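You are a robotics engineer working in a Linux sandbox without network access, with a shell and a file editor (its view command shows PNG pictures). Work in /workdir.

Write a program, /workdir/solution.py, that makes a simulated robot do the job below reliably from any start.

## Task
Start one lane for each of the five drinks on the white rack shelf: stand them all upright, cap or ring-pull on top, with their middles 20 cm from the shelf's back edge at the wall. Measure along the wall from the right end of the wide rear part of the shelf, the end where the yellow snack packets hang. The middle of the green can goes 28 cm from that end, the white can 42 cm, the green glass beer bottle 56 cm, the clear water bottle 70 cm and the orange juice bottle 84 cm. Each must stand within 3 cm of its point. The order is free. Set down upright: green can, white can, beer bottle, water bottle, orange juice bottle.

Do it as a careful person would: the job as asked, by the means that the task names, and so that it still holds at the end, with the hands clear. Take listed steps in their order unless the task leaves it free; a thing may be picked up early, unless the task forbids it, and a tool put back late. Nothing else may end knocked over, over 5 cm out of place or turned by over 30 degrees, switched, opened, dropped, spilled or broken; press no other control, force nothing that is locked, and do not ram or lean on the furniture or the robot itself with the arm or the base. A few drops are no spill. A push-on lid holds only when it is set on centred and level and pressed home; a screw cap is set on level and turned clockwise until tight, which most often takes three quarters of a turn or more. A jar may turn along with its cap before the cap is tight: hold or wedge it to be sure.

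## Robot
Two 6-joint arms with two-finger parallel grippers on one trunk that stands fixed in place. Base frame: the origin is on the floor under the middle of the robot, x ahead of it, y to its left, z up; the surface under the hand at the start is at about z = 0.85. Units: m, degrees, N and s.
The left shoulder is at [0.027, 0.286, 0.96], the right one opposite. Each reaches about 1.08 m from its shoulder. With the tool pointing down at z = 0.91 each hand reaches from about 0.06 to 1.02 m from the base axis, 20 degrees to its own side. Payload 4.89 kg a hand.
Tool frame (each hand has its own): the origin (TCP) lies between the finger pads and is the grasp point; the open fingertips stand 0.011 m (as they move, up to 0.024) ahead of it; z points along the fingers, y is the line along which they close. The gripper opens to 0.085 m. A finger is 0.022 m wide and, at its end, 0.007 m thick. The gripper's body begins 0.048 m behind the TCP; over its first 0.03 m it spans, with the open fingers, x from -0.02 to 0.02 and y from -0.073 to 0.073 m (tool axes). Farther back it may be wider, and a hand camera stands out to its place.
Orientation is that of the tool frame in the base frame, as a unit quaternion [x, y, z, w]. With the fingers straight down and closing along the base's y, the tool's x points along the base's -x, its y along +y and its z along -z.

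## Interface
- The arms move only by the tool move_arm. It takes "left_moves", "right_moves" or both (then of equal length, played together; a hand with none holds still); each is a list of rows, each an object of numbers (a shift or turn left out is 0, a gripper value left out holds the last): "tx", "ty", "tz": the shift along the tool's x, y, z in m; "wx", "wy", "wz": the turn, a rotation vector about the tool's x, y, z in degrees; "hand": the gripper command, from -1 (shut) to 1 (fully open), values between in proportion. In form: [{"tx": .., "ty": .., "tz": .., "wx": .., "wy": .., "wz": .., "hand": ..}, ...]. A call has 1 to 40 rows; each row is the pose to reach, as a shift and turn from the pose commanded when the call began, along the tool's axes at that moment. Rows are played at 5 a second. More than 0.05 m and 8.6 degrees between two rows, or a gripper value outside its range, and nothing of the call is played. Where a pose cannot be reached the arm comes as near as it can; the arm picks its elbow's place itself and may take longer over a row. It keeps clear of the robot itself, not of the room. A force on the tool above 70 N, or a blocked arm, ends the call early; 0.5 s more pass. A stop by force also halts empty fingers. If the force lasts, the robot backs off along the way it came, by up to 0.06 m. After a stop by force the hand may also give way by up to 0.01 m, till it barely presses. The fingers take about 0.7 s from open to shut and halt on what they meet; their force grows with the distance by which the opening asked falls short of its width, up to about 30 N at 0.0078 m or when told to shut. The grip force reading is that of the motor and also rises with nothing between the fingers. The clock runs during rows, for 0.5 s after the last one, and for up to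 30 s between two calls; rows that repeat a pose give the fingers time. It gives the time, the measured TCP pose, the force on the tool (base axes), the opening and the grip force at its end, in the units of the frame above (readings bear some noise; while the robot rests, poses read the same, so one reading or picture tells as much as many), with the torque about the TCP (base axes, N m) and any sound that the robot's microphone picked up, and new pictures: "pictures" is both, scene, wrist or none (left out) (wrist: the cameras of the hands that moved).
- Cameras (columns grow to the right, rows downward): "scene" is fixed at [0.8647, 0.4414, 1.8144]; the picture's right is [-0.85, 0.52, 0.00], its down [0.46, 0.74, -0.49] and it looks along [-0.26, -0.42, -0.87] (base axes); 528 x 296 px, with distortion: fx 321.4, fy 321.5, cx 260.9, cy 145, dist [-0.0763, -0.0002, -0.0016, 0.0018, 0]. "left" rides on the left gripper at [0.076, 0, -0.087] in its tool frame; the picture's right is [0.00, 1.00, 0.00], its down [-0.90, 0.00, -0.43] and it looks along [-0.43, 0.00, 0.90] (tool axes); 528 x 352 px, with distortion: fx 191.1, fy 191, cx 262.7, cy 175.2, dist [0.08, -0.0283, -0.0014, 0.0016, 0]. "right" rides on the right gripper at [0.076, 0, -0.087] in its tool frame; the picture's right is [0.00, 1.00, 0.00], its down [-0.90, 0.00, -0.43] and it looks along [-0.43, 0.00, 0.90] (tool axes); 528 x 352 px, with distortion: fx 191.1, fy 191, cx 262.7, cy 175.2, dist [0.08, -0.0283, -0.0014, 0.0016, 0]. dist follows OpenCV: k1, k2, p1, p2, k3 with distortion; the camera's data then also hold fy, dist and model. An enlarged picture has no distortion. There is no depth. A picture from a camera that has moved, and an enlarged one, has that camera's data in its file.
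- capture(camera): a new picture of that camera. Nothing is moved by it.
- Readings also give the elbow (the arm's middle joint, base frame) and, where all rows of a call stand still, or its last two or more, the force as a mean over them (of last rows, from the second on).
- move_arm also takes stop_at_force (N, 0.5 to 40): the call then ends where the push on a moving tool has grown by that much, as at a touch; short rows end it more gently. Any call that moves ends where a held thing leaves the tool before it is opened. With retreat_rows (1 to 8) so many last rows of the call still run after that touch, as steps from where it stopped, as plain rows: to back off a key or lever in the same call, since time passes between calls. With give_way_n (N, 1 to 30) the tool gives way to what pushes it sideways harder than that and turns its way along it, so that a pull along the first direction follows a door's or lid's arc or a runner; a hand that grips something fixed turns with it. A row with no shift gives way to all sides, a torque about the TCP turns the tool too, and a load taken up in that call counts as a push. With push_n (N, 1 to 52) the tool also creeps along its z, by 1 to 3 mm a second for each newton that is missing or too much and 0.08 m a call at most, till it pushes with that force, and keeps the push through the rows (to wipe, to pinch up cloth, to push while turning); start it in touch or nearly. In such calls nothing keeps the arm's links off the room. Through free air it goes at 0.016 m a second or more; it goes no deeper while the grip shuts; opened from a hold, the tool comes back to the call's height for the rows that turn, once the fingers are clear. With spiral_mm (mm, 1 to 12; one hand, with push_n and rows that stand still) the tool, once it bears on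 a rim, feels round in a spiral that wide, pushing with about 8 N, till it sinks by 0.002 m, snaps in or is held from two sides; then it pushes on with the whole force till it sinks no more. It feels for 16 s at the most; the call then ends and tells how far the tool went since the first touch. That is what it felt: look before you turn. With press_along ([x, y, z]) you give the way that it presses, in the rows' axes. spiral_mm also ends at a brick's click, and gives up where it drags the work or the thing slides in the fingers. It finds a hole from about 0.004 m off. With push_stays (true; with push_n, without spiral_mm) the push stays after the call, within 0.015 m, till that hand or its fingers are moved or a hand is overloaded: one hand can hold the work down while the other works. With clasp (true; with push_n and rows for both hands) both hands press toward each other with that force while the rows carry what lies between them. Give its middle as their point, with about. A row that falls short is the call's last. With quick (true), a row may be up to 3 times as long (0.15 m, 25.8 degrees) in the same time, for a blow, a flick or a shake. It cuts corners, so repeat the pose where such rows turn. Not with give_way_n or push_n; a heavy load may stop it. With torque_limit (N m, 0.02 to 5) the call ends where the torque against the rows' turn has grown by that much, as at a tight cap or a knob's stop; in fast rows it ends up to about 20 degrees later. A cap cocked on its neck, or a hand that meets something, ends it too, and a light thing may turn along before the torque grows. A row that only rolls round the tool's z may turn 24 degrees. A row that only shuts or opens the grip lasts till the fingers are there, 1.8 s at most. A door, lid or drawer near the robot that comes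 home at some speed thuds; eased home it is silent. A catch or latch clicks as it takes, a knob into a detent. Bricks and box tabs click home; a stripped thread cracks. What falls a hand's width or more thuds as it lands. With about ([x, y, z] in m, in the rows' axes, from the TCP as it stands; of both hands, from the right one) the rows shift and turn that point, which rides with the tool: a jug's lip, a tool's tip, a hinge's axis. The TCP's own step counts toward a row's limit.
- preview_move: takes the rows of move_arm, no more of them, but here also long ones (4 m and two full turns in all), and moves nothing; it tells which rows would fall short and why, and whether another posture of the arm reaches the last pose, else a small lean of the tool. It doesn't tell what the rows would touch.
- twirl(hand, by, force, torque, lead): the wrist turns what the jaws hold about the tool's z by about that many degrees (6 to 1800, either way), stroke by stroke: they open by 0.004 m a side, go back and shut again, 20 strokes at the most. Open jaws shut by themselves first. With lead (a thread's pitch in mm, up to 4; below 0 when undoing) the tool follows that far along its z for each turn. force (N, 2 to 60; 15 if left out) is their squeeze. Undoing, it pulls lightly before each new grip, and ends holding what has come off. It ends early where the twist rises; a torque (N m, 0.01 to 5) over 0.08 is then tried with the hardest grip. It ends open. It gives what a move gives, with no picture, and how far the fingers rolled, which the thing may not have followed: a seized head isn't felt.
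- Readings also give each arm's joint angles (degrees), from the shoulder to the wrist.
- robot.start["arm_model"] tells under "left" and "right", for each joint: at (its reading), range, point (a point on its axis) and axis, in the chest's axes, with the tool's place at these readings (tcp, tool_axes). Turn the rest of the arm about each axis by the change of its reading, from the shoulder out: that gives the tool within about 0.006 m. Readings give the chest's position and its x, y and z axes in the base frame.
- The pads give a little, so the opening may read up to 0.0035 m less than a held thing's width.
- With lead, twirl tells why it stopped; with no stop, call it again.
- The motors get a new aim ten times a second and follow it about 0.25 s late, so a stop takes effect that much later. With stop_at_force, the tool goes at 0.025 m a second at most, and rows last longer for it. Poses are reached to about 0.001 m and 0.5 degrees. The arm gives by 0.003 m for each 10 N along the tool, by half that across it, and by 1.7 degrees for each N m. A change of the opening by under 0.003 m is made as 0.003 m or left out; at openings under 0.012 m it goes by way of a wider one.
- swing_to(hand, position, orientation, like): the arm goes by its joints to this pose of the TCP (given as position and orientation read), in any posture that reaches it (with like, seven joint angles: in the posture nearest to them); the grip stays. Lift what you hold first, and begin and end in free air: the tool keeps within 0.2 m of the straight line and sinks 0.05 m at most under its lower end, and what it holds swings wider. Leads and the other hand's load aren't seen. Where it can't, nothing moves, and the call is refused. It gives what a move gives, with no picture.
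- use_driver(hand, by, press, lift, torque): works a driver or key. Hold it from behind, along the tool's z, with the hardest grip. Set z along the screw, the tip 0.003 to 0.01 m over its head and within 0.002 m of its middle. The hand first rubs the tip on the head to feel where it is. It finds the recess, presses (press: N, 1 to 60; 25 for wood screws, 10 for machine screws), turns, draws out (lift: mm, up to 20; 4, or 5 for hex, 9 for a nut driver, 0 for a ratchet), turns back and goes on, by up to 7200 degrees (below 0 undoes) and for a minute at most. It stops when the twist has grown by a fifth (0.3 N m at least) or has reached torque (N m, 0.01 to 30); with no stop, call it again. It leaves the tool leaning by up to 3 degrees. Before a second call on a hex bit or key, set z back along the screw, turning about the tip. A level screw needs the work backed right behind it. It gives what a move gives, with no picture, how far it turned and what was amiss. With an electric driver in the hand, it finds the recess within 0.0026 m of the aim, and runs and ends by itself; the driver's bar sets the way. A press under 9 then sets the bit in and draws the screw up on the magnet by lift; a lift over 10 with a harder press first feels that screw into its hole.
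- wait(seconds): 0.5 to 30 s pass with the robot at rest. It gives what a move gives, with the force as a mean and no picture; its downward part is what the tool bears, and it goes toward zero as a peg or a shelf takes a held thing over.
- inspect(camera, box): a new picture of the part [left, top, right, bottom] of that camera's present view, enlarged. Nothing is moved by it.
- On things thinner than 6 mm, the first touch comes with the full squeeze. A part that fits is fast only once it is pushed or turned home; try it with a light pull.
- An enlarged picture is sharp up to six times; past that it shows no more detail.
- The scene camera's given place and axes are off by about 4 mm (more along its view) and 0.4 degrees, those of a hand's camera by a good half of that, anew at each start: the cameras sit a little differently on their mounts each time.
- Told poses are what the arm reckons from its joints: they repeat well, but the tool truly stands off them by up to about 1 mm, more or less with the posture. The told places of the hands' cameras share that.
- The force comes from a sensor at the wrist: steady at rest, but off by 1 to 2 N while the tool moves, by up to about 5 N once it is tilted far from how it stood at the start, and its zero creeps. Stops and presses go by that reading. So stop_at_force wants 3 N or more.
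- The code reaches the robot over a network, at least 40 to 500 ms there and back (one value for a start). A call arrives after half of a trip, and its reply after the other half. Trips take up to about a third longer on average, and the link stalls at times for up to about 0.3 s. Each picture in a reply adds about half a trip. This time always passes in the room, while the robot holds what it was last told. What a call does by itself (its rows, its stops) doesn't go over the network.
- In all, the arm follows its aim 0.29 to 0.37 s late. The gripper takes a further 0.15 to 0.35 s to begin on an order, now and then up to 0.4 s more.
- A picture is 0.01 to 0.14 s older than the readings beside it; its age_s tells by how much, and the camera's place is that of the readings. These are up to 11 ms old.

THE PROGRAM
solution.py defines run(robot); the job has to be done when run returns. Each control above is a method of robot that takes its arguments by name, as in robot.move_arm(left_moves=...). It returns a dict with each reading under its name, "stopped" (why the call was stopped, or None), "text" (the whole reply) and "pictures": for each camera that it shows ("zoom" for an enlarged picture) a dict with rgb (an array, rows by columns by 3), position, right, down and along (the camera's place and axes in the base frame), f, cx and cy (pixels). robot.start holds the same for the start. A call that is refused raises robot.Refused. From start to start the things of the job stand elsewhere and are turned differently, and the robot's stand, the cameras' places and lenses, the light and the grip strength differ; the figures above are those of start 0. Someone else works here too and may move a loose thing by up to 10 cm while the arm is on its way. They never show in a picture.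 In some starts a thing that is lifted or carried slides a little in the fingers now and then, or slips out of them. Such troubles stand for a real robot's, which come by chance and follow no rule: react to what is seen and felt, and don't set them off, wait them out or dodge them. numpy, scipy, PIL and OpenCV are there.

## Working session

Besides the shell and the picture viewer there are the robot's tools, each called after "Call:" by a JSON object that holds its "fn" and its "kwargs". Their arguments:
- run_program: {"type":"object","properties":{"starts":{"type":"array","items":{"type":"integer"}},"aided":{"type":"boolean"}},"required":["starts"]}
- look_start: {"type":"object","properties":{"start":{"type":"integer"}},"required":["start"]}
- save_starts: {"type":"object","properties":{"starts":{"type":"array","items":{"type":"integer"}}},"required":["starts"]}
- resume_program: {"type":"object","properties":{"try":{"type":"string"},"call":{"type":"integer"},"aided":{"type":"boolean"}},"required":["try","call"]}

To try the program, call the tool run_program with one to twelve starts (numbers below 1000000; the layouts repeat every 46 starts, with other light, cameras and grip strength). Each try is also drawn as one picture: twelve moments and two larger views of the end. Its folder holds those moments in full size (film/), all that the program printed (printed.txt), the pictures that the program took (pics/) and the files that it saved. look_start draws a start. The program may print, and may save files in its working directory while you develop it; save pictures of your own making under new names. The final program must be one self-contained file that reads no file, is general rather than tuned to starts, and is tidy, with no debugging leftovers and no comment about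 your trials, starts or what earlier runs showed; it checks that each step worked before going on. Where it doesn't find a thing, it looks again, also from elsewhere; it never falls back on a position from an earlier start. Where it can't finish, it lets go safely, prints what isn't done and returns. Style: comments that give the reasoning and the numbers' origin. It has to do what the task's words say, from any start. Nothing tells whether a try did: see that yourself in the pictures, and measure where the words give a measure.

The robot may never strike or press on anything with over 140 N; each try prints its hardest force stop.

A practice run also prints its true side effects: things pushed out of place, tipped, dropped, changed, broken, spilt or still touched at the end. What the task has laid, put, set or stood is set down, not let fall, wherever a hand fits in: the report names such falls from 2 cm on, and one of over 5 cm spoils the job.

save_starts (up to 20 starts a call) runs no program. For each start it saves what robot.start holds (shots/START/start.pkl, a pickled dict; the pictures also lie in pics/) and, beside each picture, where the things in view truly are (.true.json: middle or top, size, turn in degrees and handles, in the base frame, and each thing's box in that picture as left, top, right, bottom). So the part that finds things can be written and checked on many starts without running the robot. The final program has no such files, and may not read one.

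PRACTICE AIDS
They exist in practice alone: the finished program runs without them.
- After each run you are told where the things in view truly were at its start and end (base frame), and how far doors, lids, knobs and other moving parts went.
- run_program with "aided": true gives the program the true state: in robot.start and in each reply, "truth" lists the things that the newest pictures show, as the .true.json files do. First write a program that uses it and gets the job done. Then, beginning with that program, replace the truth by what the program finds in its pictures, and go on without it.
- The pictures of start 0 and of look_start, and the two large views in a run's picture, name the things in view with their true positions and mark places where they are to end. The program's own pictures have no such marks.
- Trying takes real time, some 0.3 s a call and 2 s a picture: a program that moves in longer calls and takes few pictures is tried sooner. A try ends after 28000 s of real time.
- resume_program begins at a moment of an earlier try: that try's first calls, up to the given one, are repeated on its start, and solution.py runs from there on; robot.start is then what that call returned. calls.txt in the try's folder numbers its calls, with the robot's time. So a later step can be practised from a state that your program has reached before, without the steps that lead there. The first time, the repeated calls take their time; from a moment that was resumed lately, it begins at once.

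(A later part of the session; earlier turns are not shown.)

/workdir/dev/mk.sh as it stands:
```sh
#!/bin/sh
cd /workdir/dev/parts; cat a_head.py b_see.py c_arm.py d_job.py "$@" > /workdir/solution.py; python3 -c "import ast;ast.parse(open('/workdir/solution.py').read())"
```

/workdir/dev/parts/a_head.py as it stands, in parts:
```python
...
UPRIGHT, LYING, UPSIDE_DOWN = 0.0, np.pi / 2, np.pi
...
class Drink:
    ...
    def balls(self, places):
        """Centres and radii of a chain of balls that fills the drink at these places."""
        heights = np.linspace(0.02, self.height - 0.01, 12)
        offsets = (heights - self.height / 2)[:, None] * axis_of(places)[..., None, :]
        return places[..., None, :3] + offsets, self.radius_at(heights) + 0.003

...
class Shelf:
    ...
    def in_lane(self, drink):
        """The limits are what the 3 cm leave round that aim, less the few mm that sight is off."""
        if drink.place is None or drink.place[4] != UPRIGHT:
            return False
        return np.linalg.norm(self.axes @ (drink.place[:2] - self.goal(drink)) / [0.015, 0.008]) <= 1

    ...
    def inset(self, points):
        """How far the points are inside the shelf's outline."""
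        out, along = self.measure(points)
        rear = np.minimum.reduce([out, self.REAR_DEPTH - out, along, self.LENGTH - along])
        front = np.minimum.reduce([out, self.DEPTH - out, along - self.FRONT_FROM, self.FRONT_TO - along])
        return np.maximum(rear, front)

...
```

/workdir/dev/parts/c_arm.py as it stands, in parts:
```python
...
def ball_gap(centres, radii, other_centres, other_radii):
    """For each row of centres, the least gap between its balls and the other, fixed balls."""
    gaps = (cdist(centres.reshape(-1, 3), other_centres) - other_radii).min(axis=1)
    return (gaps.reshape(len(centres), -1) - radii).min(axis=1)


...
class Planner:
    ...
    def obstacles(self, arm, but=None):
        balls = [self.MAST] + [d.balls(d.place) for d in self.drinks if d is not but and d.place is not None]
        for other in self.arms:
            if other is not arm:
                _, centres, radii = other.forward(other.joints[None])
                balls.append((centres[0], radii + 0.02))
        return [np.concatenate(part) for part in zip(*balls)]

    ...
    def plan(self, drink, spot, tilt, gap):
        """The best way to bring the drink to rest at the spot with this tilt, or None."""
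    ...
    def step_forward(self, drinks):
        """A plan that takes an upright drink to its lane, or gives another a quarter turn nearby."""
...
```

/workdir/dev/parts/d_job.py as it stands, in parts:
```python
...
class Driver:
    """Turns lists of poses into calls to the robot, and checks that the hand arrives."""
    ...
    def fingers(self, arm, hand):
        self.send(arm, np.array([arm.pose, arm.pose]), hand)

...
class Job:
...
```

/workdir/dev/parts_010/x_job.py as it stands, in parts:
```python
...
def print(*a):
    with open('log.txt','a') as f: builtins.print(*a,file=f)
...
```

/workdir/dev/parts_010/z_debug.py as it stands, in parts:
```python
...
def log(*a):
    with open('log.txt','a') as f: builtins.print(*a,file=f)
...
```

Call:
{"fn": "run_program", "kwargs": {"starts": [47,50,52,54,56,57,60,64,65,51], "aided": true}}

```text
start 47: the program ran to its end; ended at 579 s after 257 calls; force stops 0; side effects: none; picture: runs/011_start47/film.png
truly, at the start (base frame, m): lager can middle [0.705, -0.365, 0.883], turned -144.0 degrees; white rack worktop top [0.61, 0.24, 0.85], turned -90.0 degrees; wheat beer can middle [0.663, -0.127, 0.883], turned 40.0 degrees; beer bottle middle [0.711, 0.045, 0.987], turned -153.0 degrees; water bottle middle [0.518, 0.189, 0.956], turned 146.0 degrees; orange juice bottle middle [0.64, 0.253, 0.966], turned -47.0 degrees; lid middle [0.64, 0.253, 1.079], turned -47.0 degrees; lid middle [0.518, 0.189, 1.06], turned 146.0 degrees; crown cap middle [0.711, 0.045, 1.123], turned -153.0 degrees; ring pull middle [0.612, -0.066, 0.884], turned to -0.0 degrees (shut 0.0, open 85.0); ring pull middle [0.657, -0.301, 0.882], turned to -0.0 degrees (shut 0.0, open 85.0)
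truly, at the end (base frame, m): lager can middle [0.798, -0.275, 0.933], turned 136.0 degrees; white rack worktop top [0.61, 0.24, 0.85], turned -90.0 degrees; wheat beer can middle [0.8, -0.137, 0.933], turned -79.0 degrees; beer bottle middle [0.803, 0.002, 0.987], turned -163.0 degrees; water bottle middle [0.805, 0.141, 0.956], turned 146.0 degrees; orange juice bottle middle [0.808, 0.282, 0.966], turned -44.0 degrees
truly, parts that move: ring pull turns from 0 (shut) to 85 (open) degrees: -0 at the start, -0 to -0 on the way, -0 at the end; ring pull turns from 0 (shut) to 85 (open) degrees: -0 at the start, -0 to -0 on the way, -0 at the end; ring pull turns from 0 (shut) to 85 (open) degrees: -0 at the start, -0 to -0 on the way, -0 at the end; ring pull turns from 0 (shut) to 85 (open) degrees: -0 at the start, -0 to -0 on the way, -0 at the end; ring pull turns from 0 (shut) to 85 (open) degrees: -0 at the start, -0 to -0 on the way, -0 at the end; ring pull turns from 0 (shut) to 85 (open) degrees: -0 at the start, -0 to -0 on the way, -0 at the end; ring pull turns from 0 (shut) to 85 (open) degrees: -0 at the start, -0 to -0 on the way, -0 at the end; ring pull turns from 0 (shut) to 85 (open) degrees: -0 at the start, -0 to -0 on the way, -0 at the end
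All five drinks stand upright at the heads of their lanes.

start 50: the program ran to its end; ended at 672 s after 286 calls; force stops 0; side effects: none; picture: runs/011_start50/film.png
truly, at the start (base frame, m): lager can middle [0.705, -0.365, 0.883], turned -144.0 degrees; white rack worktop top [0.61, 0.24, 0.85], turned -90.0 degrees; wheat beer can middle [0.663, -0.127, 0.883], turned 40.0 degrees; beer bottle middle [0.635, 0.247, 0.987], turned 19.0 degrees; water bottle middle [0.284, 0.226, 0.956], turned 10.0 degrees; orange juice bottle middle [0.445, 0.41, 0.966], turned 27.0 degrees; crown cap middle [0.635, 0.247, 1.123], turned 19.0 degrees; lid middle [0.445, 0.41, 1.079], turned 27.0 degrees; lid middle [0.284, 0.226, 1.06], turned 10.0 degrees; ring pull middle [0.657, -0.301, 0.882], turned to -0.0 degrees (shut 0.0, open 85.0); ring pull middle [0.612, -0.066, 0.884], turned to -0.0 degrees (shut 0.0, open 85.0); bottle opener middle [0.36, 0.497, 0.857], turned -90.0 degrees; peanut packet middle [0.48, -0.587, 0.861], turned -128.0 degrees
truly, at the end (base frame, m): lager can middle [0.801, -0.276, 0.933], turned 136.0 degrees; white rack worktop top [0.61, 0.24, 0.85], turned -90.0 degrees; wheat beer can middle [0.803, -0.136, 0.933], turned -78.0 degrees; beer bottle middle [0.807, 0.001, 0.987], turned 11.0 degrees; water bottle middle [0.806, 0.145, 0.956], turned -21.0 degrees; orange juice bottle middle [0.805, 0.284, 0.966], turned 8.0 degrees
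truly, parts that move: ring pull turns from 0 (shut) to 85 (open) degrees: -0 at the start, -0 to -0 on the way, -0 at the end; ring pull turns from 0 (shut) to 85 (open) degrees: -0 at the start, -0 to -0 on the way, -0 at the end; ring pull turns from 0 (shut) to 85 (open) degrees: -0 at the start, -0 to -0 on the way, -0 at the end; ring pull turns from 0 (shut) to 85 (open) degrees: -0 at the start, -0 to -0 on the way, -0 at the end; ring pull turns from 0 (shut) to 85 (open) degrees: -0 at the start, -0 to -0 on the way, -0 at the end; ring pull turns from 0 (shut) to 85 (open) degrees: -0 at the start, -0 to -0 on the way, -0 at the end; ring pull turns from 0 (shut) to 85 (open) degrees: -0 at the start, -0 to -0 on the way, -0 at the end; ring pull turns from 0 (shut) to 85 (open) degrees: -0 at the start, -0 to -0 on the way, -0 at the end
All five drinks stand upright at the heads of their lanes.

start 52: the program ran to its end; ended at 605 s after 275 calls; force stops 0; side effects: none; picture: runs/011_start52/film.png
truly, at the start (base frame, m): lager can middle [0.705, -0.315, 0.883], turned -144.0 degrees; white rack worktop top [0.61, 0.29, 0.85], turned -90.0 degrees; wheat beer can middle [0.663, -0.077, 0.883], turned 40.0 degrees; beer bottle middle [0.529, 0.35, 0.987], turned 75.0 degrees; water bottle middle [0.342, -0.008, 0.956], turned -49.0 degrees; orange juice bottle middle [0.676, 0.35, 0.966], turned 175.0 degrees; crown cap middle [0.529, 0.35, 1.123], turned 75.0 degrees; lid middle [0.676, 0.35, 1.079], turned 175.0 degrees; lid middle [0.342, -0.008, 1.06], turned -49.0 degrees; ring pull middle [0.657, -0.251, 0.882], turned to -0.0 degrees (shut 0.0, open 85.0); ring pull middle [0.612, -0.016, 0.884], turned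 to -0.0 degrees (shut 0.0, open 85.0); peanut packet middle [0.48, -0.537, 0.861], turned -128.0 degrees
truly, at the end (base frame, m): lager can middle [0.8, -0.228, 0.933], turned 140.0 degrees; white rack worktop top [0.61, 0.29, 0.85], turned -90.0 degrees; wheat beer can middle [0.802, -0.085, 0.933], turned -91.0 degrees; beer bottle middle [0.813, 0.055, 0.987], turned 49.0 degrees; water bottle middle [0.806, 0.195, 0.956], turned -57.0 degrees; orange juice bottle middle [0.803, 0.334, 0.966], turned 144.0 degrees
truly, parts that move: ring pull turns from 0 (shut) to 85 (open) degrees: -0 at the start, -0 to -0 on the way, -0 at the end; ring pull turns from 0 (shut) to 85 (open) degrees: -0 at the start, -0 to -0 on the way, -0 at the end; ring pull turns from 0 (shut) to 85 (open) degrees: -0 at the start, -0 to -0 on the way, -0 at the end; ring pull turns from 0 (shut) to 85 (open) degrees: -0 at the start, -0 to -0 on the way, -0 at the end; ring pull turns from 0 (shut) to 85 (open) degrees: -0 at the start, -0 to -0 on the way, -0 at the end; ring pull turns from 0 (shut) to 85 (open) degrees: -0 at the start, -0 to -0 on the way, -0 at the end; ring pull turns from 0 (shut) to 85 (open) degrees: -0 at the start, -0 to -0 on the way, -0 at the end; ring pull turns from 0 (shut) to 85 (open) degrees: -0 at the start, -0 to -0 on the way, -0 at the end
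All five drinks stand upright at the heads of their lanes.

start 54: the program ran to its end; ended at 605 s after 270 calls; force stops 0; side effects: none; picture: runs/011_start54/film.png
truly, at the start (base frame, m): lager can middle [0.755, -0.365, 0.883], turned -144.0 degrees; white rack worktop top [0.66, 0.24, 0.85], turned -90.0 degrees; wheat beer can middle [0.713, -0.127, 0.883], turned 40.0 degrees; beer bottle middle [0.783, 0.097, 0.987], turned 98.0 degrees; water bottle middle [0.511, 0.41, 0.956], turned 84.0 degrees; orange juice bottle middle [0.394, 0.161, 0.966], turned -148.0 degrees; lid middle [0.394, 0.161, 1.079], turned -148.0 degrees; lid middle [0.511, 0.41, 1.06], turned 84.0 degrees; crown cap middle [0.783, 0.097, 1.123], turned 98.0 degrees; ring pull middle [0.707, -0.301, 0.882], turned to -0.0 degrees (shut 0.0, open 85.0); ring pull middle [0.662, -0.066, 0.884], turned to -0.0 degrees (shut 0.0, open 85.0); bottle opener middle [0.41, 0.497, 0.857], turned -90.0 degrees
truly, at the end (base frame, m): lager can middle [0.85, -0.274, 0.933], turned 136.0 degrees; white rack worktop top [0.66, 0.24, 0.85], turned -90.0 degrees; wheat beer can middle [0.851, -0.134, 0.933], turned -79.0 degrees; beer bottle middle [0.855, 0.005, 0.987], turned 92.0 degrees; water bottle middle [0.855, 0.145, 0.956], turned 73.0 degrees; orange juice bottle middle [0.851, 0.288, 0.966], turned -129.0 degrees
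truly, parts that move: ring pull turns from 0 (shut) to 85 (open) degrees: -0 at the start, -0 to -0 on the way, -0 at the end; ring pull turns from 0 (shut) to 85 (open) degrees: -0 at the start, -0 to -0 on the way, -0 at the end; ring pull turns from 0 (shut) to 85 (open) degrees: -0 at the start, -0 to -0 on the way, -0 at the end; ring pull turns from 0 (shut) to 85 (open) degrees: -0 at the start, -0 to -0 on the way, -0 at the end; ring pull turns from 0 (shut) to 85 (open) degrees: -0 at the start, -0 to -0 on the way, -0 at the end; ring pull turns from 0 (shut) to 85 (open) degrees: -0 at the start, -0 to -0 on the way, -0 at the end; ring pull turns from 0 (shut) to 85 (open) degrees: -0 at the start, -0 to -0 on the way, -0 at the end; ring pull turns from 0 (shut) to 85 (open) degrees: -0 at the start, -0 to -0 on the way, -0 at the end
All five drinks stand upright at the heads of their lanes.

start 56: the program ran to its end; ended at 688 s after 274 calls; force stops 0; side effects: none; picture: runs/011_start56/film.png
truly, at the start (base frame, m): lager can middle [0.755, -0.365, 0.883], turned -144.0 degrees; white rack worktop top [0.66, 0.24, 0.85], turned -90.0 degrees; wheat beer can middle [0.713, -0.127, 0.883], turned 40.0 degrees; beer bottle middle [0.593, 0.128, 0.987], turned -178.0 degrees; water bottle middle [0.475, 0.106, 0.956], turned -178.0 degrees; orange juice bottle middle [0.736, 0.075, 0.966], turned -56.0 degrees; crown cap middle [0.593, 0.128, 1.123], turned -178.0 degrees; lid middle [0.475, 0.106, 1.06], turned -178.0 degrees; lid middle [0.736, 0.075, 1.079], turned -56.0 degrees; ring pull middle [0.707, -0.301, 0.882], turned to -0.0 degrees (shut 0.0, open 85.0); ring pull middle [0.662, -0.066, 0.884],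 turned to -0.0 degrees (shut 0.0, open 85.0)
truly, at the end (base frame, m): lager can middle [0.851, -0.278, 0.933], turned 136.0 degrees; white rack worktop top [0.66, 0.24, 0.85], turned -90.0 degrees; wheat beer can middle [0.852, -0.14, 0.933], turned -79.0 degrees; beer bottle middle [0.848, 0.007, 0.987], turned 178.0 degrees; water bottle middle [0.855, 0.141, 0.956], turned 169.0 degrees; orange juice bottle middle [0.854, 0.284, 0.966], turned -70.0 degrees
truly, parts that move: ring pull turns from 0 (shut) to 85 (open) degrees: -0 at the start, -0 to -0 on the way, -0 at the end; ring pull turns from 0 (shut) to 85 (open) degrees: -0 at the start, -0 to -0 on the way, -0 at the end; ring pull turns from 0 (shut) to 85 (open) degrees: -0 at the start, -0 to -0 on the way, -0 at the end; ring pull turns from 0 (shut) to 85 (open) degrees: -0 at the start, -0 to -0 on the way, -0 at the end; ring pull turns from 0 (shut) to 85 (open) degrees: -0 at the start, -0 to -0 on the way, -0 at the end; ring pull turns from 0 (shut) to 85 (open) degrees: -0 at the start, -0 to -0 on the way, -0 at the end; ring pull turns from 0 (shut) to 85 (open) degrees: -0 at the start, -0 to -0 on the way, -0 at the end; ring pull turns from 0 (shut) to 85 (open) degrees: -0 at the start, -0 to -0 on the way, -0 at the end
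All five drinks stand upright at the heads of their lanes.

start 57: the program ran to its end; ended at 689 s after 267 calls; force stops 0; side effects: none; picture: runs/011_start57/film.png
truly, at the start (base frame, m): lager can middle [0.705, -0.365, 0.883], turned -144.0 degrees; white rack worktop top [0.61, 0.24, 0.85], turned -90.0 degrees; wheat beer can middle [0.663, -0.127, 0.883], turned 40.0 degrees; beer bottle middle [0.454, 0.283, 0.987], turned -176.0 degrees; water bottle middle [0.455, 0.053, 0.956], turned -142.0 degrees; orange juice bottle middle [0.761, 0.392, 0.966], turned 80.0 degrees; crown cap middle [0.454, 0.283, 1.123], turned -176.0 degrees; lid middle [0.761, 0.392, 1.079], turned 80.0 degrees; lid middle [0.455, 0.053, 1.06], turned -142.0 degrees; ring pull middle [0.657, -0.301, 0.882], turned to -0.0 degrees (shut 0.0, open 85.0); ring pull middle [0.612, -0.066, 0.884], turned to -0.0 degrees (shut 0.0, open 85.0); bottle opener middle [0.36, 0.497, 0.857], turned -90.0 degrees
truly, at the end (base frame, m): lager can middle [0.802, -0.274, 0.933], turned 135.0 degrees; white rack worktop top [0.61, 0.24, 0.85], turned -90.0 degrees; wheat beer can middle [0.802, -0.136, 0.933], turned -79.0 degrees; beer bottle middle [0.806, 0.008, 0.987], turned 164.0 degrees; water bottle middle [0.806, 0.147, 0.956], turned -151.0 degrees; orange juice bottle middle [0.804, 0.283, 0.966], turned 71.0 degrees
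truly, parts that move: ring pull turns from 0 (shut) to 85 (open) degrees: -0 at the start, -0 to -0 on the way, -0 at the end; ring pull turns from 0 (shut) to 85 (open) degrees: -0 at the start, -0 to -0 on the way, -0 at the end; ring pull turns from 0 (shut) to 85 (open) degrees: -0 at the start, -0 to -0 on the way, -0 at the end; ring pull turns from 0 (shut) to 85 (open) degrees: -0 at the start, -0 to -0 on the way, -0 at the end; ring pull turns from 0 (shut) to 85 (open) degrees: -0 at the start, -0 to -0 on the way, -0 at the end; ring pull turns from 0 (shut) to 85 (open) degrees: -0 at the start, -0 to -0 on the way, -0 at the end; ring pull turns from 0 (shut) to 85 (open) degrees: -0 at the start, -0 to -0 on the way, -0 at the end; ring pull turns from 0 (shut) to 85 (open) degrees: -0 at the start, -0 to -0 on the way, -0 at the end
All five drinks stand upright at the heads of their lanes.

start 60: the program ran to its end; ended at 588 s after 260 calls; force stops 0; side effects: none; picture: runs/011_start60/film.png
truly, at the start (base frame, m): lager can middle [0.705, -0.365, 0.883], turned -144.0 degrees; white rack worktop top [0.61, 0.24, 0.85], turned -90.0 degrees; wheat beer can middle [0.663, -0.127, 0.883], turned 40.0 degrees; beer bottle middle [0.797, 0.085, 0.987], turned -174.0 degrees; water bottle middle [0.269, 0.026, 0.956], turned -86.0 degrees; orange juice bottle middle [0.714, 0.339, 0.966], turned -3.0 degrees; lid middle [0.714, 0.339, 1.079], turned -3.0 degrees; lid middle [0.269, 0.026, 1.06], turned -86.0 degrees; ring pull middle [0.657, -0.301, 0.882], turned to -0.0 degrees (shut 0.0, open 85.0); ring pull middle [0.612, -0.066, 0.884], turned to -0.0 degrees (shut 0.0, open 85.0)
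truly, at the end (base frame, m): lager can middle [0.802, -0.275, 0.933], turned 136.0 degrees; white rack worktop top [0.61, 0.24, 0.85], turned -90.0 degrees; wheat beer can middle [0.804, -0.135, 0.933], turned -79.0 degrees; beer bottle middle [0.801, 0.002, 0.987], turned 180.0 degrees; water bottle middle [0.806, 0.146, 0.956], turned -53.0 degrees; orange juice bottle middle [0.803, 0.284, 0.966], turned -8.0 degrees
truly, parts that move: ring pull turns from 0 (shut) to 85 (open) degrees: -0 at the start, -0 to -0 on the way, -0 at the end; ring pull turns from 0 (shut) to 85 (open) degrees: -0 at the start, -0 to -0 on the way, -0 at the end; ring pull turns from 0 (shut) to 85 (open) degrees: -0 at the start, -0 to -0 on the way, -0 at the end; ring pull turns from 0 (shut) to 85 (open) degrees: -0 at the start, -0 to -0 on the way, -0 at the end; ring pull turns from 0 (shut) to 85 (open) degrees: -0 at the start, -0 to -0 on the way, -0 at the end; ring pull turns from 0 (shut) to 85 (open) degrees: -0 at the start, -0 to -0 on the way, -0 at the end; ring pull turns from 0 (shut) to 85 (open) degrees: -0 at the start, -0 to -0 on the way, -0 at the end; ring pull turns from 0 (shut) to 85 (open) degrees: -0 at the start, -0 to -0 on the way, -0 at the end
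All five drinks stand upright at the heads of their lanes.

start 64: the program ran to its end; ended at 612 s after 271 calls; force stops 0; side effects: none; picture: runs/011_start64/film.png
truly, at the start (base frame, m): lager can middle [0.705, -0.365, 0.883], turned -144.0 degrees; white rack worktop top [0.61, 0.24, 0.85], turned -90.0 degrees; wheat beer can middle [0.663, -0.127, 0.883], turned 40.0 degrees; beer bottle middle [0.668, 0.055, 0.987], turned 159.0 degrees; water bottle middle [0.362, 0.365, 0.956], turned -39.0 degrees; orange juice bottle middle [0.408, 0.121, 0.966], turned -42.0 degrees; lid middle [0.362, 0.365, 1.06], turned -39.0 degrees; crown cap middle [0.668, 0.055, 1.123], turned 159.0 degrees; lid middle [0.408, 0.121, 1.079], turned -42.0 degrees; ring pull middle [0.657, -0.301, 0.882], turned to -0.0 degrees (shut 0.0, open 85.0); ring pull middle [0.612, -0.066, 0.884], turned to -0.0 degrees (shut 0.0, open 85.0); peanut packet middle [0.48, -0.587, 0.861], turned -128.0 degrees
truly, at the end (base frame, m): lager can middle [0.801, -0.272, 0.933], turned 136.0 degrees; white rack worktop top [0.61, 0.24, 0.85], turned -90.0 degrees; wheat beer can middle [0.802, -0.135, 0.933], turned -79.0 degrees; beer bottle middle [0.805, 0.004, 0.987], turned 159.0 degrees; water bottle middle [0.806, 0.144, 0.956], turned -64.0 degrees; orange juice bottle middle [0.805, 0.282, 0.966], turned -18.0 degrees
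truly, parts that move: ring pull turns from 0 (shut) to 85 (open) degrees: -0 at the start, -0 to -0 on the way, -0 at the end; ring pull turns from 0 (shut) to 85 (open) degrees: -0 at the start, -0 to -0 on the way, -0 at the end; ring pull turns from 0 (shut) to 85 (open) degrees: -0 at the start, -0 to -0 on the way, -0 at the end; ring pull turns from 0 (shut) to 85 (open) degrees: -0 at the start, -0 to -0 on the way, -0 at the end; ring pull turns from 0 (shut) to 85 (open) degrees: -0 at the start, -0 to -0 on the way, -0 at the end; ring pull turns from 0 (shut) to 85 (open) degrees: -0 at the start, -0 to -0 on the way, -0 at the end; ring pull turns from 0 (shut) to 85 (open) degrees: -0 at the start, -0 to -0 on the way, -0 at the end; ring pull turns from 0 (shut) to 85 (open) degrees: -0 at the start, -0 to -0 on the way, -0 at the end
All five drinks stand upright at the heads of their lanes.

start 65: the program ran to its end; ended at 664 s after 275 calls; force stops 0; side effects: none; picture: runs/011_start65/film.png
truly, at the start (base frame, m): lager can middle [0.755, -0.365, 0.883], turned -144.0 degrees; white rack worktop top [0.66, 0.24, 0.85], turned -90.0 degrees; wheat beer can middle [0.713, -0.127, 0.883], turned 40.0 degrees; beer bottle middle [0.733, 0.232, 0.987], turned 9.0 degrees; water bottle middle [0.325, 0.092, 0.956], turned 147.0 degrees; orange juice bottle middle [0.789, 0.408, 0.966], turned 106.0 degrees; crown cap middle [0.733, 0.232, 1.123], turned 9.0 degrees; lid middle [0.325, 0.092, 1.06], turned 147.0 degrees; ring pull middle [0.707, -0.301, 0.882], turned to -0.0 degrees (shut 0.0, open 85.0); ring pull middle [0.662, -0.066, 0.884], turned to -0.0 degrees (shut 0.0, open 85.0); lid middle [0.789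, 0.408, 1.079], turned 106.0 degrees; peanut packet middle [0.53, -0.587, 0.861], turned -128.0 degrees; bottle opener middle [0.41, 0.497, 0.857], turned -90.0 degrees
truly, at the end (base frame, m): lager can middle [0.852, -0.277, 0.933], turned 136.0 degrees; white rack worktop top [0.66, 0.24, 0.85], turned -90.0 degrees; wheat beer can middle [0.852, -0.135, 0.933], turned -80.0 degrees; beer bottle middle [0.851, 0.001, 0.987], turned -4.0 degrees; water bottle middle [0.855, 0.146, 0.956], turned 142.0 degrees; orange juice bottle middle [0.854, 0.282, 0.966], turned 81.0 degrees
truly, parts that move: ring pull turns from 0 (shut) to 85 (open) degrees: -0 at the start, -0 to -0 on the way, -0 at the end; ring pull turns from 0 (shut) to 85 (open) degrees: -0 at the start, -0 to -0 on the way, -0 at the end; ring pull turns from 0 (shut) to 85 (open) degrees: -0 at the start, -0 to -0 on the way, -0 at the end; ring pull turns from 0 (shut) to 85 (open) degrees: -0 at the start, -0 to -0 on the way, -0 at the end; ring pull turns from 0 (shut) to 85 (open) degrees: -0 at the start, -0 to -0 on the way, -0 at the end; ring pull turns from 0 (shut) to 85 (open) degrees: -0 at the start, -0 to -0 on the way, -0 at the end; ring pull turns from 0 (shut) to 85 (open) degrees: -0 at the start, -0 to -0 on the way, -0 at the end; ring pull turns from 0 (shut) to 85 (open) degrees: -0 at the start, -0 to -0 on the way, -0 at the end
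All five drinks stand upright at the heads of their lanes.

start 51: the program ran to its end; ended at 594 s after 263 calls; force stops 0; side effects: none; picture: runs/011_start51/film.png
truly, at the start (base frame, m): lager can middle [0.705, -0.365, 0.883], turned -144.0 degrees; white rack worktop top [0.61, 0.24, 0.85], turned -90.0 degrees; wheat beer can middle [0.663, -0.127, 0.883], turned 40.0 degrees; beer bottle middle [0.521, 0.066, 0.987], turned -75.0 degrees; water bottle middle [0.535, 0.385, 0.956], turned 76.0 degrees; orange juice bottle middle [0.637, 0.349, 0.966], turned -11.0 degrees; crown cap middle [0.521, 0.066, 1.123], turned -75.0 degrees; lid middle [0.535, 0.385, 1.06], turned 76.0 degrees; ring pull middle [0.612, -0.066, 0.884], turned to -0.0 degrees (shut 0.0, open 85.0); lid middle [0.637, 0.349, 1.079], turned -11.0 degrees; ring pull middle [0.657, -0.301, 0.882], turned to -0.0 degrees (shut 0.0, open 85.0)
truly, at the end (base frame, m): lager can middle [0.799, -0.275, 0.933], turned 136.0 degrees; white rack worktop top [0.61, 0.24, 0.85], turned -90.0 degrees; wheat beer can middle [0.801, -0.135, 0.933], turned -79.0 degrees; beer bottle middle [0.805, 0.002, 0.987], turned -71.0 degrees; water bottle middle [0.805, 0.144, 0.956], turned 68.0 degrees; orange juice bottle middle [0.807, 0.283, 0.966], turned -17.0 degrees
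truly, parts that move: ring pull turns from 0 (shut) to 85 (open) degrees: -0 at the start, -0 to -0 on the way, -0 at the end; ring pull turns from 0 (shut) to 85 (open) degrees: -0 at the start, -0 to -0 on the way, -0 at the end; ring pull turns from 0 (shut) to 85 (open) degrees: -0 at the start, -0 to -0 on the way, -0 at the end; ring pull turns from 0 (shut) to 85 (open) degrees: -0 at the start, -0 to -0 on the way, -0 at the end; ring pull turns from 0 (shut) to 85 (open) degrees: -0 at the start, -0 to -0 on the way, -0 at the end; ring pull turns from 0 (shut) to 85 (open) degrees: -0 at the start, -0 to -0 on the way, -0 at the end; ring pull turns from 0 (shut) to 85 (open) degrees: -0 at the start, -0 to -0 on the way, -0 at the end; ring pull turns from 0 (shut) to 85 (open) degrees: -0 at the start, -0 to -0 on the way, -0 at the end
All five drinks stand upright at the heads of their lanes.
```

```bash
cd /workdir/runs; for d in 011_*; do echo "== $d: moves $(grep -c MOVE $d/log.txt)"; grep PRINT $d/log.txt | grep -v "All five"; done; python3 - <<'EOF'
import json,glob,numpy as np
for d in sorted(glob.glob('/workdir/runs/011_*')):
    R=[json.loads(l) for l in open(d+'/rec.jsonl')]
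    st=[r for r in R if r.get('stopped')]
    last={}
    for r in R:
        for t in r.get('truth') or []:
            if t['name']=='ring pull': last[round(t['centre'][1],1)]=(r['n'],t['centre'])
    print(d[-7:],len(R),'stops',len(st),[v[1][2] for v in sorted(last.values())[-2:]])
EOF
```

```text
== 011_start47: moves 7
== 011_start50: moves 7
== 011_start51: moves 7
== 011_start52: moves 7
== 011_start54: moves 7
== 011_start56: moves 7
== 011_start57: moves 7
== 011_start60: moves 7
== 011_start64: moves 7
== 011_start65: moves 7
start47 257 stops 7 [1.014, 1.014]
start50 286 stops 7 [1.014, 1.014]
start51 263 stops 7 [1.014, 1.014]
start52 275 stops 8 [1.014, 1.014]
start54 270 stops 7 [1.014, 1.014]
start56 274 stops 7 [1.014, 1.014]
start57 267 stops 7 [1.014, 1.014]
start60 260 stops 7 [1.014, 1.014]
start64 271 stops 7 [1.014, 1.014]
start65 275 stops 7 [1.014, 1.014]
```

```bash
cd /workdir/dev && cat > parts/z_fault.py <<'EOF'
# ---- development only: self-made faults
_carry=Job.carry;_follow=Driver.follow;_choose=Job.choose;_grips=grips
ST=dict(hop=None,rng=None,n=0,m=0,steep=False)
def carry(self,plan):
    rng=ST['rng'];ST['hop']=None
    if ST['n']<3 and rng.random()<.45:
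        ST['n']+=1;ST['hop']=rng.integers(0,max(1,min(5,len(plan.way)//3)))
    try: _carry(self,plan)
    finally: ST['hop']=None
def follow(self,arm,poses,speed,**o):
    if ST['hop'] is not None and o.get('stop_at_force')==3.75:
        if ST['hop']==0:
            log('FAULT drop');ST['hop']=None
            self.fingers(arm,min(1,2*(arm.width+.012)/.085-1));self.fingers(arm,-1)
        else: ST['hop']-=1
    return _follow(self,arm,poses,speed,**o)
def choose(self):
    if ST['rng'] is None:
        ST['rng']=np.random.default_rng(int(1e4*self.robot.start['left_position'][0]));ST['steep']=ST['rng'].random()<.35;log('FAULT steep',ST['steep'])
    rng=ST['rng'];p=_choose(self)
    if ST['m']<2 and rng.random()<.3:
        d=p.drink;a=d.place
        for _ in range(20):
            h=rng.uniform(0,7);d.place=a+np.r_[rng.uniform(.03,.1)*np.array([np.cos(h),np.sin(h)]),0,rng.uniform(-.5,.5),0];c,r=d.balls(d.place[None])
            if ball_gap(c,r,*self.planner.obstacles(None,d))[0]>0.01 and self.shelf.inset(d.place)>.04 and not self.shelf.in_lane(d):
                q=self.planner.step_forward([d])
                if q: ST['m']+=1;log('FAULT belief',d.name,(d.place-a).round(3));return q
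        d.place=a
    return p
def grips(d,t):
    g=_grips(d,t)
    return [(-5*c,x) for c,x in g] if ST['steep'] and d.place[4]==LYING else g
Job.carry=carry;Driver.follow=follow;Job.choose=choose
EOF
./mk.sh z_debug.py z_fault.py
```

```text
(no output)
```

Call:
{"fn": "run_program", "kwargs": {"starts": [92,94,95,99,101,104], "aided": true}}

```text
start 92: the program ran to its end; ended at 1010 s after 427 calls; force stops 0; side effects: none; picture: runs/012_start92/film.png
truly, at the start (base frame, m): lager can middle [0.755, -0.365, 0.883], turned -144.0 degrees; white rack worktop top [0.66, 0.24, 0.85], turned -90.0 degrees; wheat beer can middle [0.713, -0.127, 0.883], turned 40.0 degrees; beer bottle middle [0.499, -0.122, 0.987], turned -76.0 degrees; water bottle middle [0.32, 0.136, 0.956], turned 127.0 degrees; orange juice bottle middle [0.511, 0.213, 0.966], turned 145.0 degrees; lid middle [0.511, 0.213, 1.079], turned 145.0 degrees; crown cap middle [0.499, -0.122, 1.123], turned -76.0 degrees; lid middle [0.32, 0.136, 1.06], turned 127.0 degrees; ring pull middle [0.707, -0.301, 0.882], turned to -0.0 degrees (shut 0.0, open 85.0); ring pull middle [0.662, -0.066, 0.884], turned to -0.0 degrees (shut 0.0, open 85.0)
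truly, at the end (base frame, m): lager can middle [0.85, -0.274, 0.933], turned 168.0 degrees; white rack worktop top [0.66, 0.24, 0.85], turned -90.0 degrees; wheat beer can middle [0.853, -0.136, 0.933], turned -171.0 degrees; beer bottle middle [0.856, 0.009, 0.987], turned -84.0 degrees; water bottle middle [0.856, 0.144, 0.956], turned 145.0 degrees; orange juice bottle middle [0.853, 0.283, 0.966], turned 153.0 degrees
truly, parts that move: ring pull turns from 0 (shut) to 85 (open) degrees: -0 at the start, -0 to -0 on the way, -0 at the end; ring pull turns from 0 (shut) to 85 (open) degrees: -0 at the start, -0 to -0 on the way, -0 at the end; ring pull turns from 0 (shut) to 85 (open) degrees: -0 at the start, -0 to -0 on the way, -0 at the end; ring pull turns from 0 (shut) to 85 (open) degrees: -0 at the start, -0 to -0 on the way, -0 at the end; ring pull turns from 0 (shut) to 85 (open) degrees: -0 at the start, -0 to -0 on the way, -0 at the end; ring pull turns from 0 (shut) to 85 (open) degrees: -0 at the start, -0 to -0 on the way, -0 at the end; ring pull turns from 0 (shut) to 85 (open) degrees: -0 at the start, -0 to -0 on the way, -0 at the end; ring pull turns from 0 (shut) to 85 (open) degrees: -0 at the start, -0 to -0 on the way, -0 at the end
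Looking again: the orange juice bottle slid in the fingers or touched something.
Looking again: the water bottle has been moved.
Looking again: the beer bottle has been moved.
Looking again: the green can slid in the fingers or touched something.
Looking again: the orange juice bottle slid in the fingers or touched something.
Looking again: no sight of the water bottle.
All five drinks stand upright at the heads of their lanes.

start 94: the program ran to its end; ended at 1050 s after 424 calls; force stops 0; side effects: none; picture: runs/012_start94/film.png
truly, at the start (base frame, m): lager can middle [0.705, -0.415, 0.883], turned -144.0 degrees; white rack worktop top [0.61, 0.19, 0.85], turned -90.0 degrees; wheat beer can middle [0.663, -0.177, 0.883], turned 40.0 degrees; beer bottle middle [0.435, -0.144, 0.987], turned 13.0 degrees; water bottle middle [0.564, -0.022, 0.956], turned -178.0 degrees; orange juice bottle middle [0.552, 0.295, 0.966], turned -98.0 degrees; crown cap middle [0.435, -0.144, 1.123], turned 13.0 degrees; lid middle [0.552, 0.295, 1.079], turned -98.0 degrees; lid middle [0.564, -0.022, 1.06], turned -178.0 degrees; ring pull middle [0.657, -0.351, 0.882], turned to -0.0 degrees (shut 0.0, open 85.0); ring pull middle [0.612, -0.116, 0.884], turned to -0.0 degrees (shut 0.0, open 85.0)
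truly, at the end (base frame, m): lager can middle [0.804, -0.326, 0.933], turned 162.0 degrees; white rack worktop top [0.61, 0.19, 0.85], turned -90.0 degrees; wheat beer can middle [0.804, -0.185, 0.933], turned -98.0 degrees; beer bottle middle [0.802, -0.043, 0.987], turned 36.0 degrees; water bottle middle [0.804, 0.095, 0.956], turned -164.0 degrees; orange juice bottle middle [0.802, 0.235, 0.966], turned -105.0 degrees
truly, parts that move: ring pull turns from 0 (shut) to 85 (open) degrees: -0 at the start, -0 to -0 on the way, -0 at the end; ring pull turns from 0 (shut) to 85 (open) degrees: -0 at the start, -0 to -0 on the way, -0 at the end; ring pull turns from 0 (shut) to 85 (open) degrees: -0 at the start, -0 to -0 on the way, -0 at the end; ring pull turns from 0 (shut) to 85 (open) degrees: -0 at the start, -0 to -0 on the way, -0 at the end; ring pull turns from 0 (shut) to 85 (open) degrees: -0 at the start, -0 to -0 on the way, -0 at the end; ring pull turns from 0 (shut) to 85 (open) degrees: -0 at the start, -0 to -0 on the way, -0 at the end; ring pull turns from 0 (shut) to 85 (open) degrees: -0 at the start, -0 to -0 on the way, -0 at the end; ring pull turns from 0 (shut) to 85 (open) degrees: -0 at the start, -0 to -0 on the way, -0 at the end
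Looking again: the orange juice bottle slid in the fingers or touched something.
Looking again: the water bottle has been moved.
Looking again: the white can slipped out of the fingers.
Looking again: the green can slipped out of the fingers.
Looking again: the white can didn't come up with the hand.
Looking again: the green can has been moved.
All five drinks stand upright at the heads of their lanes.

start 95: the program ran to its end; ended at 888 s after 389 calls; force stops 0; side effects: none; picture: runs/012_start95/film.png
truly, at the start (base frame, m): lager can middle [0.705, -0.415, 0.883], turned -144.0 degrees; white rack worktop top [0.61, 0.19, 0.85], turned -90.0 degrees; wheat beer can middle [0.663, -0.177, 0.883], turned 40.0 degrees; beer bottle middle [0.726, 0.092, 0.987], turned 116.0 degrees; water bottle middle [0.398, 0.201, 0.956], turned -173.0 degrees; orange juice bottle middle [0.57, 0.399, 0.966], turned -26.0 degrees; lid middle [0.398, 0.201, 1.06], turned -173.0 degrees; crown cap middle [0.726, 0.092, 1.123], turned 116.0 degrees; lid middle [0.57, 0.399, 1.079], turned -26.0 degrees; ring pull middle [0.612, -0.116, 0.884], turned to -0.0 degrees (shut 0.0, open 85.0); ring pull middle [0.657, -0.351, 0.882], turned to -0.0 degrees (shut 0.0, open 85.0)
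truly, at the end (base frame, m): lager can middle [0.803, -0.326, 0.933], turned 132.0 degrees; white rack worktop top [0.61, 0.19, 0.85], turned -90.0 degrees; wheat beer can middle [0.802, -0.186, 0.933], turned -83.0 degrees; beer bottle middle [0.806, -0.044, 0.987], turned 109.0 degrees; water bottle middle [0.809, 0.093, 0.956], turned -170.0 degrees; orange juice bottle middle [0.805, 0.235, 0.966], turned -43.0 degrees
truly, parts that move: ring pull turns from 0 (shut) to 85 (open) degrees: -0 at the start, -0 to -0 on the way, -0 at the end; ring pull turns from 0 (shut) to 85 (open) degrees: -0 at the start, -0 to -0 on the way, -0 at the end; ring pull turns from 0 (shut) to 85 (open) degrees: -0 at the start, -0 to -0 on the way, -0 at the end; ring pull turns from 0 (shut) to 85 (open) degrees: -0 at the start, -0 to -0 on the way, -0 at the end; ring pull turns from 0 (shut) to 85 (open) degrees: -0 at the start, -0 to -0 on the way, -0 at the end; ring pull turns from 0 (shut) to 85 (open) degrees: -0 at the start, -0 to -0 on the way, -0 at the end; ring pull turns from 0 (shut) to 85 (open) degrees: -0 at the start, -0 to -0 on the way, -0 at the end; ring pull turns from 0 (shut) to 85 (open) degrees: -0 at the start, -0 to -0 on the way, -0 at the end
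Looking again: the beer bottle slid in the fingers or touched something.
Looking again: the white can has been moved.
Looking again: the green can has been moved.
Looking again: the water bottle slid in the fingers or touched something.
Looking again: the white can slid in the fingers or touched something.
All five drinks stand upright at the heads of their lanes.

start 99: the program ran to its end; ended at 873 s after 387 calls; force stops 0; side effects: none; picture: runs/012_start99/film.png
truly, at the start (base frame, m): lager can middle [0.705, -0.315, 0.883], turned -144.0 degrees; white rack worktop top [0.61, 0.29, 0.85], turned -90.0 degrees; wheat beer can middle [0.663, -0.077, 0.883], turned 40.0 degrees; beer bottle middle [0.774, 0.203, 0.987], turned -110.0 degrees; water bottle middle [0.376, 0.421, 0.956], turned 108.0 degrees; orange juice bottle middle [0.774, 0.385, 0.966], turned -44.0 degrees; lid middle [0.376, 0.421, 1.06], turned 108.0 degrees; crown cap middle [0.774, 0.203, 1.123], turned -110.0 degrees; lid middle [0.774, 0.385, 1.079], turned -44.0 degrees; ring pull middle [0.612, -0.016, 0.884], turned to -0.0 degrees (shut 0.0, open 85.0); ring pull middle [0.657, -0.251, 0.882], turned to -0.0 degrees (shut 0.0, open 85.0)
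truly, at the end (base frame, m): lager can middle [0.802, -0.226, 0.934], turned 140.0 degrees; white rack worktop top [0.61, 0.29, 0.85], turned -90.0 degrees; wheat beer can middle [0.803, -0.085, 0.933], turned -139.0 degrees; beer bottle middle [0.804, 0.055, 0.987], turned -123.0 degrees; water bottle middle [0.803, 0.196, 0.956], turned 60.0 degrees; orange juice bottle middle [0.804, 0.342, 0.966], turned -48.0 degrees
truly, parts that move: ring pull turns from 0 (shut) to 85 (open) degrees: -0 at the start, -0 to -0 on the way, -0 at the end; ring pull turns from 0 (shut) to 85 (open) degrees: -0 at the start, -0 to -0 on the way, -0 at the end; ring pull turns from 0 (shut) to 85 (open) degrees: -0 at the start, -0 to -0 on the way, -0 at the end; ring pull turns from 0 (shut) to 85 (open) degrees: -0 at the start, -0 to -0 on the way, -0 at the end; ring pull turns from 0 (shut) to 85 (open) degrees: -0 at the start, -0 to -0 on the way, -0 at the end; ring pull turns from 0 (shut) to 85 (open) degrees: -0 at the start, -0 to -0 on the way, -0 at the end; ring pull turns from 0 (shut) to 85 (open) degrees: -0 at the start, -0 to -0 on the way, -0 at the end; ring pull turns from 0 (shut) to 85 (open) degrees: -0 at the start, -0 to -0 on the way, -0 at the end
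Looking again: the orange juice bottle slid in the fingers or touched something.
Looking again: the beer bottle has been moved.
Looking again: the white can has been moved.
Looking again: the green can slid in the fingers or touched something.
Looking again: the beer bottle slid in the fingers or touched something.
Looking again: the green can slid in the fingers or touched something.
All five drinks stand upright at the heads of their lanes.

start 101: the program ran to its end; ended at 855 s after 376 calls; force stops 0; side effects: none; picture: runs/012_start101/film.png
truly, at the start (base frame, m): lager can middle [0.705, -0.415, 0.883], turned -144.0 degrees; white rack worktop top [0.61, 0.19, 0.85], turned -90.0 degrees; wheat beer can middle [0.663, -0.177, 0.883], turned 40.0 degrees; beer bottle middle [0.404, -0.095, 0.987], turned -172.0 degrees; water bottle middle [0.613, 0.135, 0.956], turned 63.0 degrees; orange juice bottle middle [0.623, 0.386, 0.966], turned -111.0 degrees; lid middle [0.613, 0.135, 1.06], turned 63.0 degrees; ring pull middle [0.657, -0.351, 0.882], turned to -0.0 degrees (shut 0.0, open 85.0); lid middle [0.623, 0.386, 1.079], turned -111.0 degrees; ring pull middle [0.612, -0.116, 0.884], turned to -0.0 degrees (shut 0.0, open 85.0)
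truly, at the end (base frame, m): lager can middle [0.8, -0.326, 0.933], turned 131.0 degrees; white rack worktop top [0.61, 0.19, 0.85], turned -90.0 degrees; wheat beer can middle [0.801, -0.185, 0.933], turned -103.0 degrees; beer bottle middle [0.802, -0.045, 0.987], turned 179.0 degrees; water bottle middle [0.805, 0.095, 0.956], turned 53.0 degrees; orange juice bottle middle [0.804, 0.233, 0.966], turned -126.0 degrees
truly, parts that move: ring pull turns from 0 (shut) to 85 (open) degrees: -0 at the start, -0 to -0 on the way, -0 at the end; ring pull turns from 0 (shut) to 85 (open) degrees: -0 at the start, -0 to -0 on the way, -0 at the end; ring pull turns from 0 (shut) to 85 (open) degrees: -0 at the start, -0 to -0 on the way, -0 at the end; ring pull turns from 0 (shut) to 85 (open) degrees: -0 at the start, -0 to -0 on the way, -0 at the end; ring pull turns from 0 (shut) to 85 (open) degrees: -0 at the start, -0 to -0 on the way, -0 at the end; ring pull turns from 0 (shut) to 85 (open) degrees: -0 at the start, -0 to -0 on the way, -0 at the end; ring pull turns from 0 (shut) to 85 (open) degrees: -0 at the start, -0 to -0 on the way, -0 at the end; ring pull turns from 0 (shut) to 85 (open) degrees: -0 at the start, -0 to -0 on the way, -0 at the end
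Looking again: the white can slipped out of the fingers.
Looking again: the white can slipped out of the fingers.
Looking again: the white can has been moved.
Looking again: the white can slid in the fingers or touched something.
All five drinks stand upright at the heads of their lanes.

start 104: the program ran to its end; ended at 942 s after 408 calls; force stops 0; side effects: none; picture: runs/012_start104/film.png
truly, at the start (base frame, m): lager can middle [0.705, -0.365, 0.883], turned -144.0 degrees; white rack worktop top [0.61, 0.24, 0.85], turned -90.0 degrees; wheat beer can middle [0.663, -0.127, 0.883], turned 40.0 degrees; beer bottle middle [0.436, -0.022, 0.987], turned 100.0 degrees; water bottle middle [0.645, 0.215, 0.956], turned -163.0 degrees; orange juice bottle middle [0.539, 0.187, 0.966], turned 110.0 degrees; lid middle [0.539, 0.187, 1.079], turned 110.0 degrees; crown cap middle [0.436, -0.022, 1.123], turned 100.0 degrees; lid middle [0.645, 0.215, 1.06], turned -163.0 degrees; ring pull middle [0.657, -0.301, 0.882], turned to -0.0 degrees (shut 0.0, open 85.0); ring pull middle [0.612, -0.066, 0.884], turned to -0.0 degrees (shut 0.0, open 85.0)
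truly, at the end (base frame, m): lager can middle [0.802, -0.274, 0.933], turned 135.0 degrees; white rack worktop top [0.61, 0.24, 0.85], turned -90.0 degrees; wheat beer can middle [0.805, -0.133, 0.933], turned -64.0 degrees; beer bottle middle [0.806, 0.0, 0.987], turned 121.0 degrees; water bottle middle [0.805, 0.141, 0.956], turned -152.0 degrees; orange juice bottle middle [0.805, 0.284, 0.966], turned 123.0 degrees
truly, parts that move: ring pull turns from 0 (shut) to 85 (open) degrees: -0 at the start, -0 to -0 on the way, -0 at the end; ring pull turns from 0 (shut) to 85 (open) degrees: -0 at the start, -0 to -0 on the way, -0 at the end; ring pull turns from 0 (shut) to 85 (open) degrees: -0 at the start, -0 to -0 on the way, -0 at the end; ring pull turns from 0 (shut) to 85 (open) degrees: -0 at the start, -0 to -0 on the way, -0 at the end; ring pull turns from 0 (shut) to 85 (open) degrees: -0 at the start, -0 to -0 on the way, -0 at the end; ring pull turns from 0 (shut) to 85 (open) degrees: -0 at the start, -0 to -0 on the way, -0 at the end; ring pull turns from 0 (shut) to 85 (open) degrees: -0 at the start, -0 to -0 on the way, -0 at the end; ring pull turns from 0 (shut) to 85 (open) degrees: -0 at the start, -0 to -0 on the way, -0 at the end
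Looking again: the orange juice bottle has been moved.
Looking again: the beer bottle slid in the fingers or touched something.
Looking again: the green can isn't in front of the hand.
Looking again: the orange juice bottle slid in the fingers or touched something.
Looking again: the beer bottle slid in the fingers or touched something.
Looking again: the green can has been moved.
All five drinks stand upright at the heads of their lanes.
```

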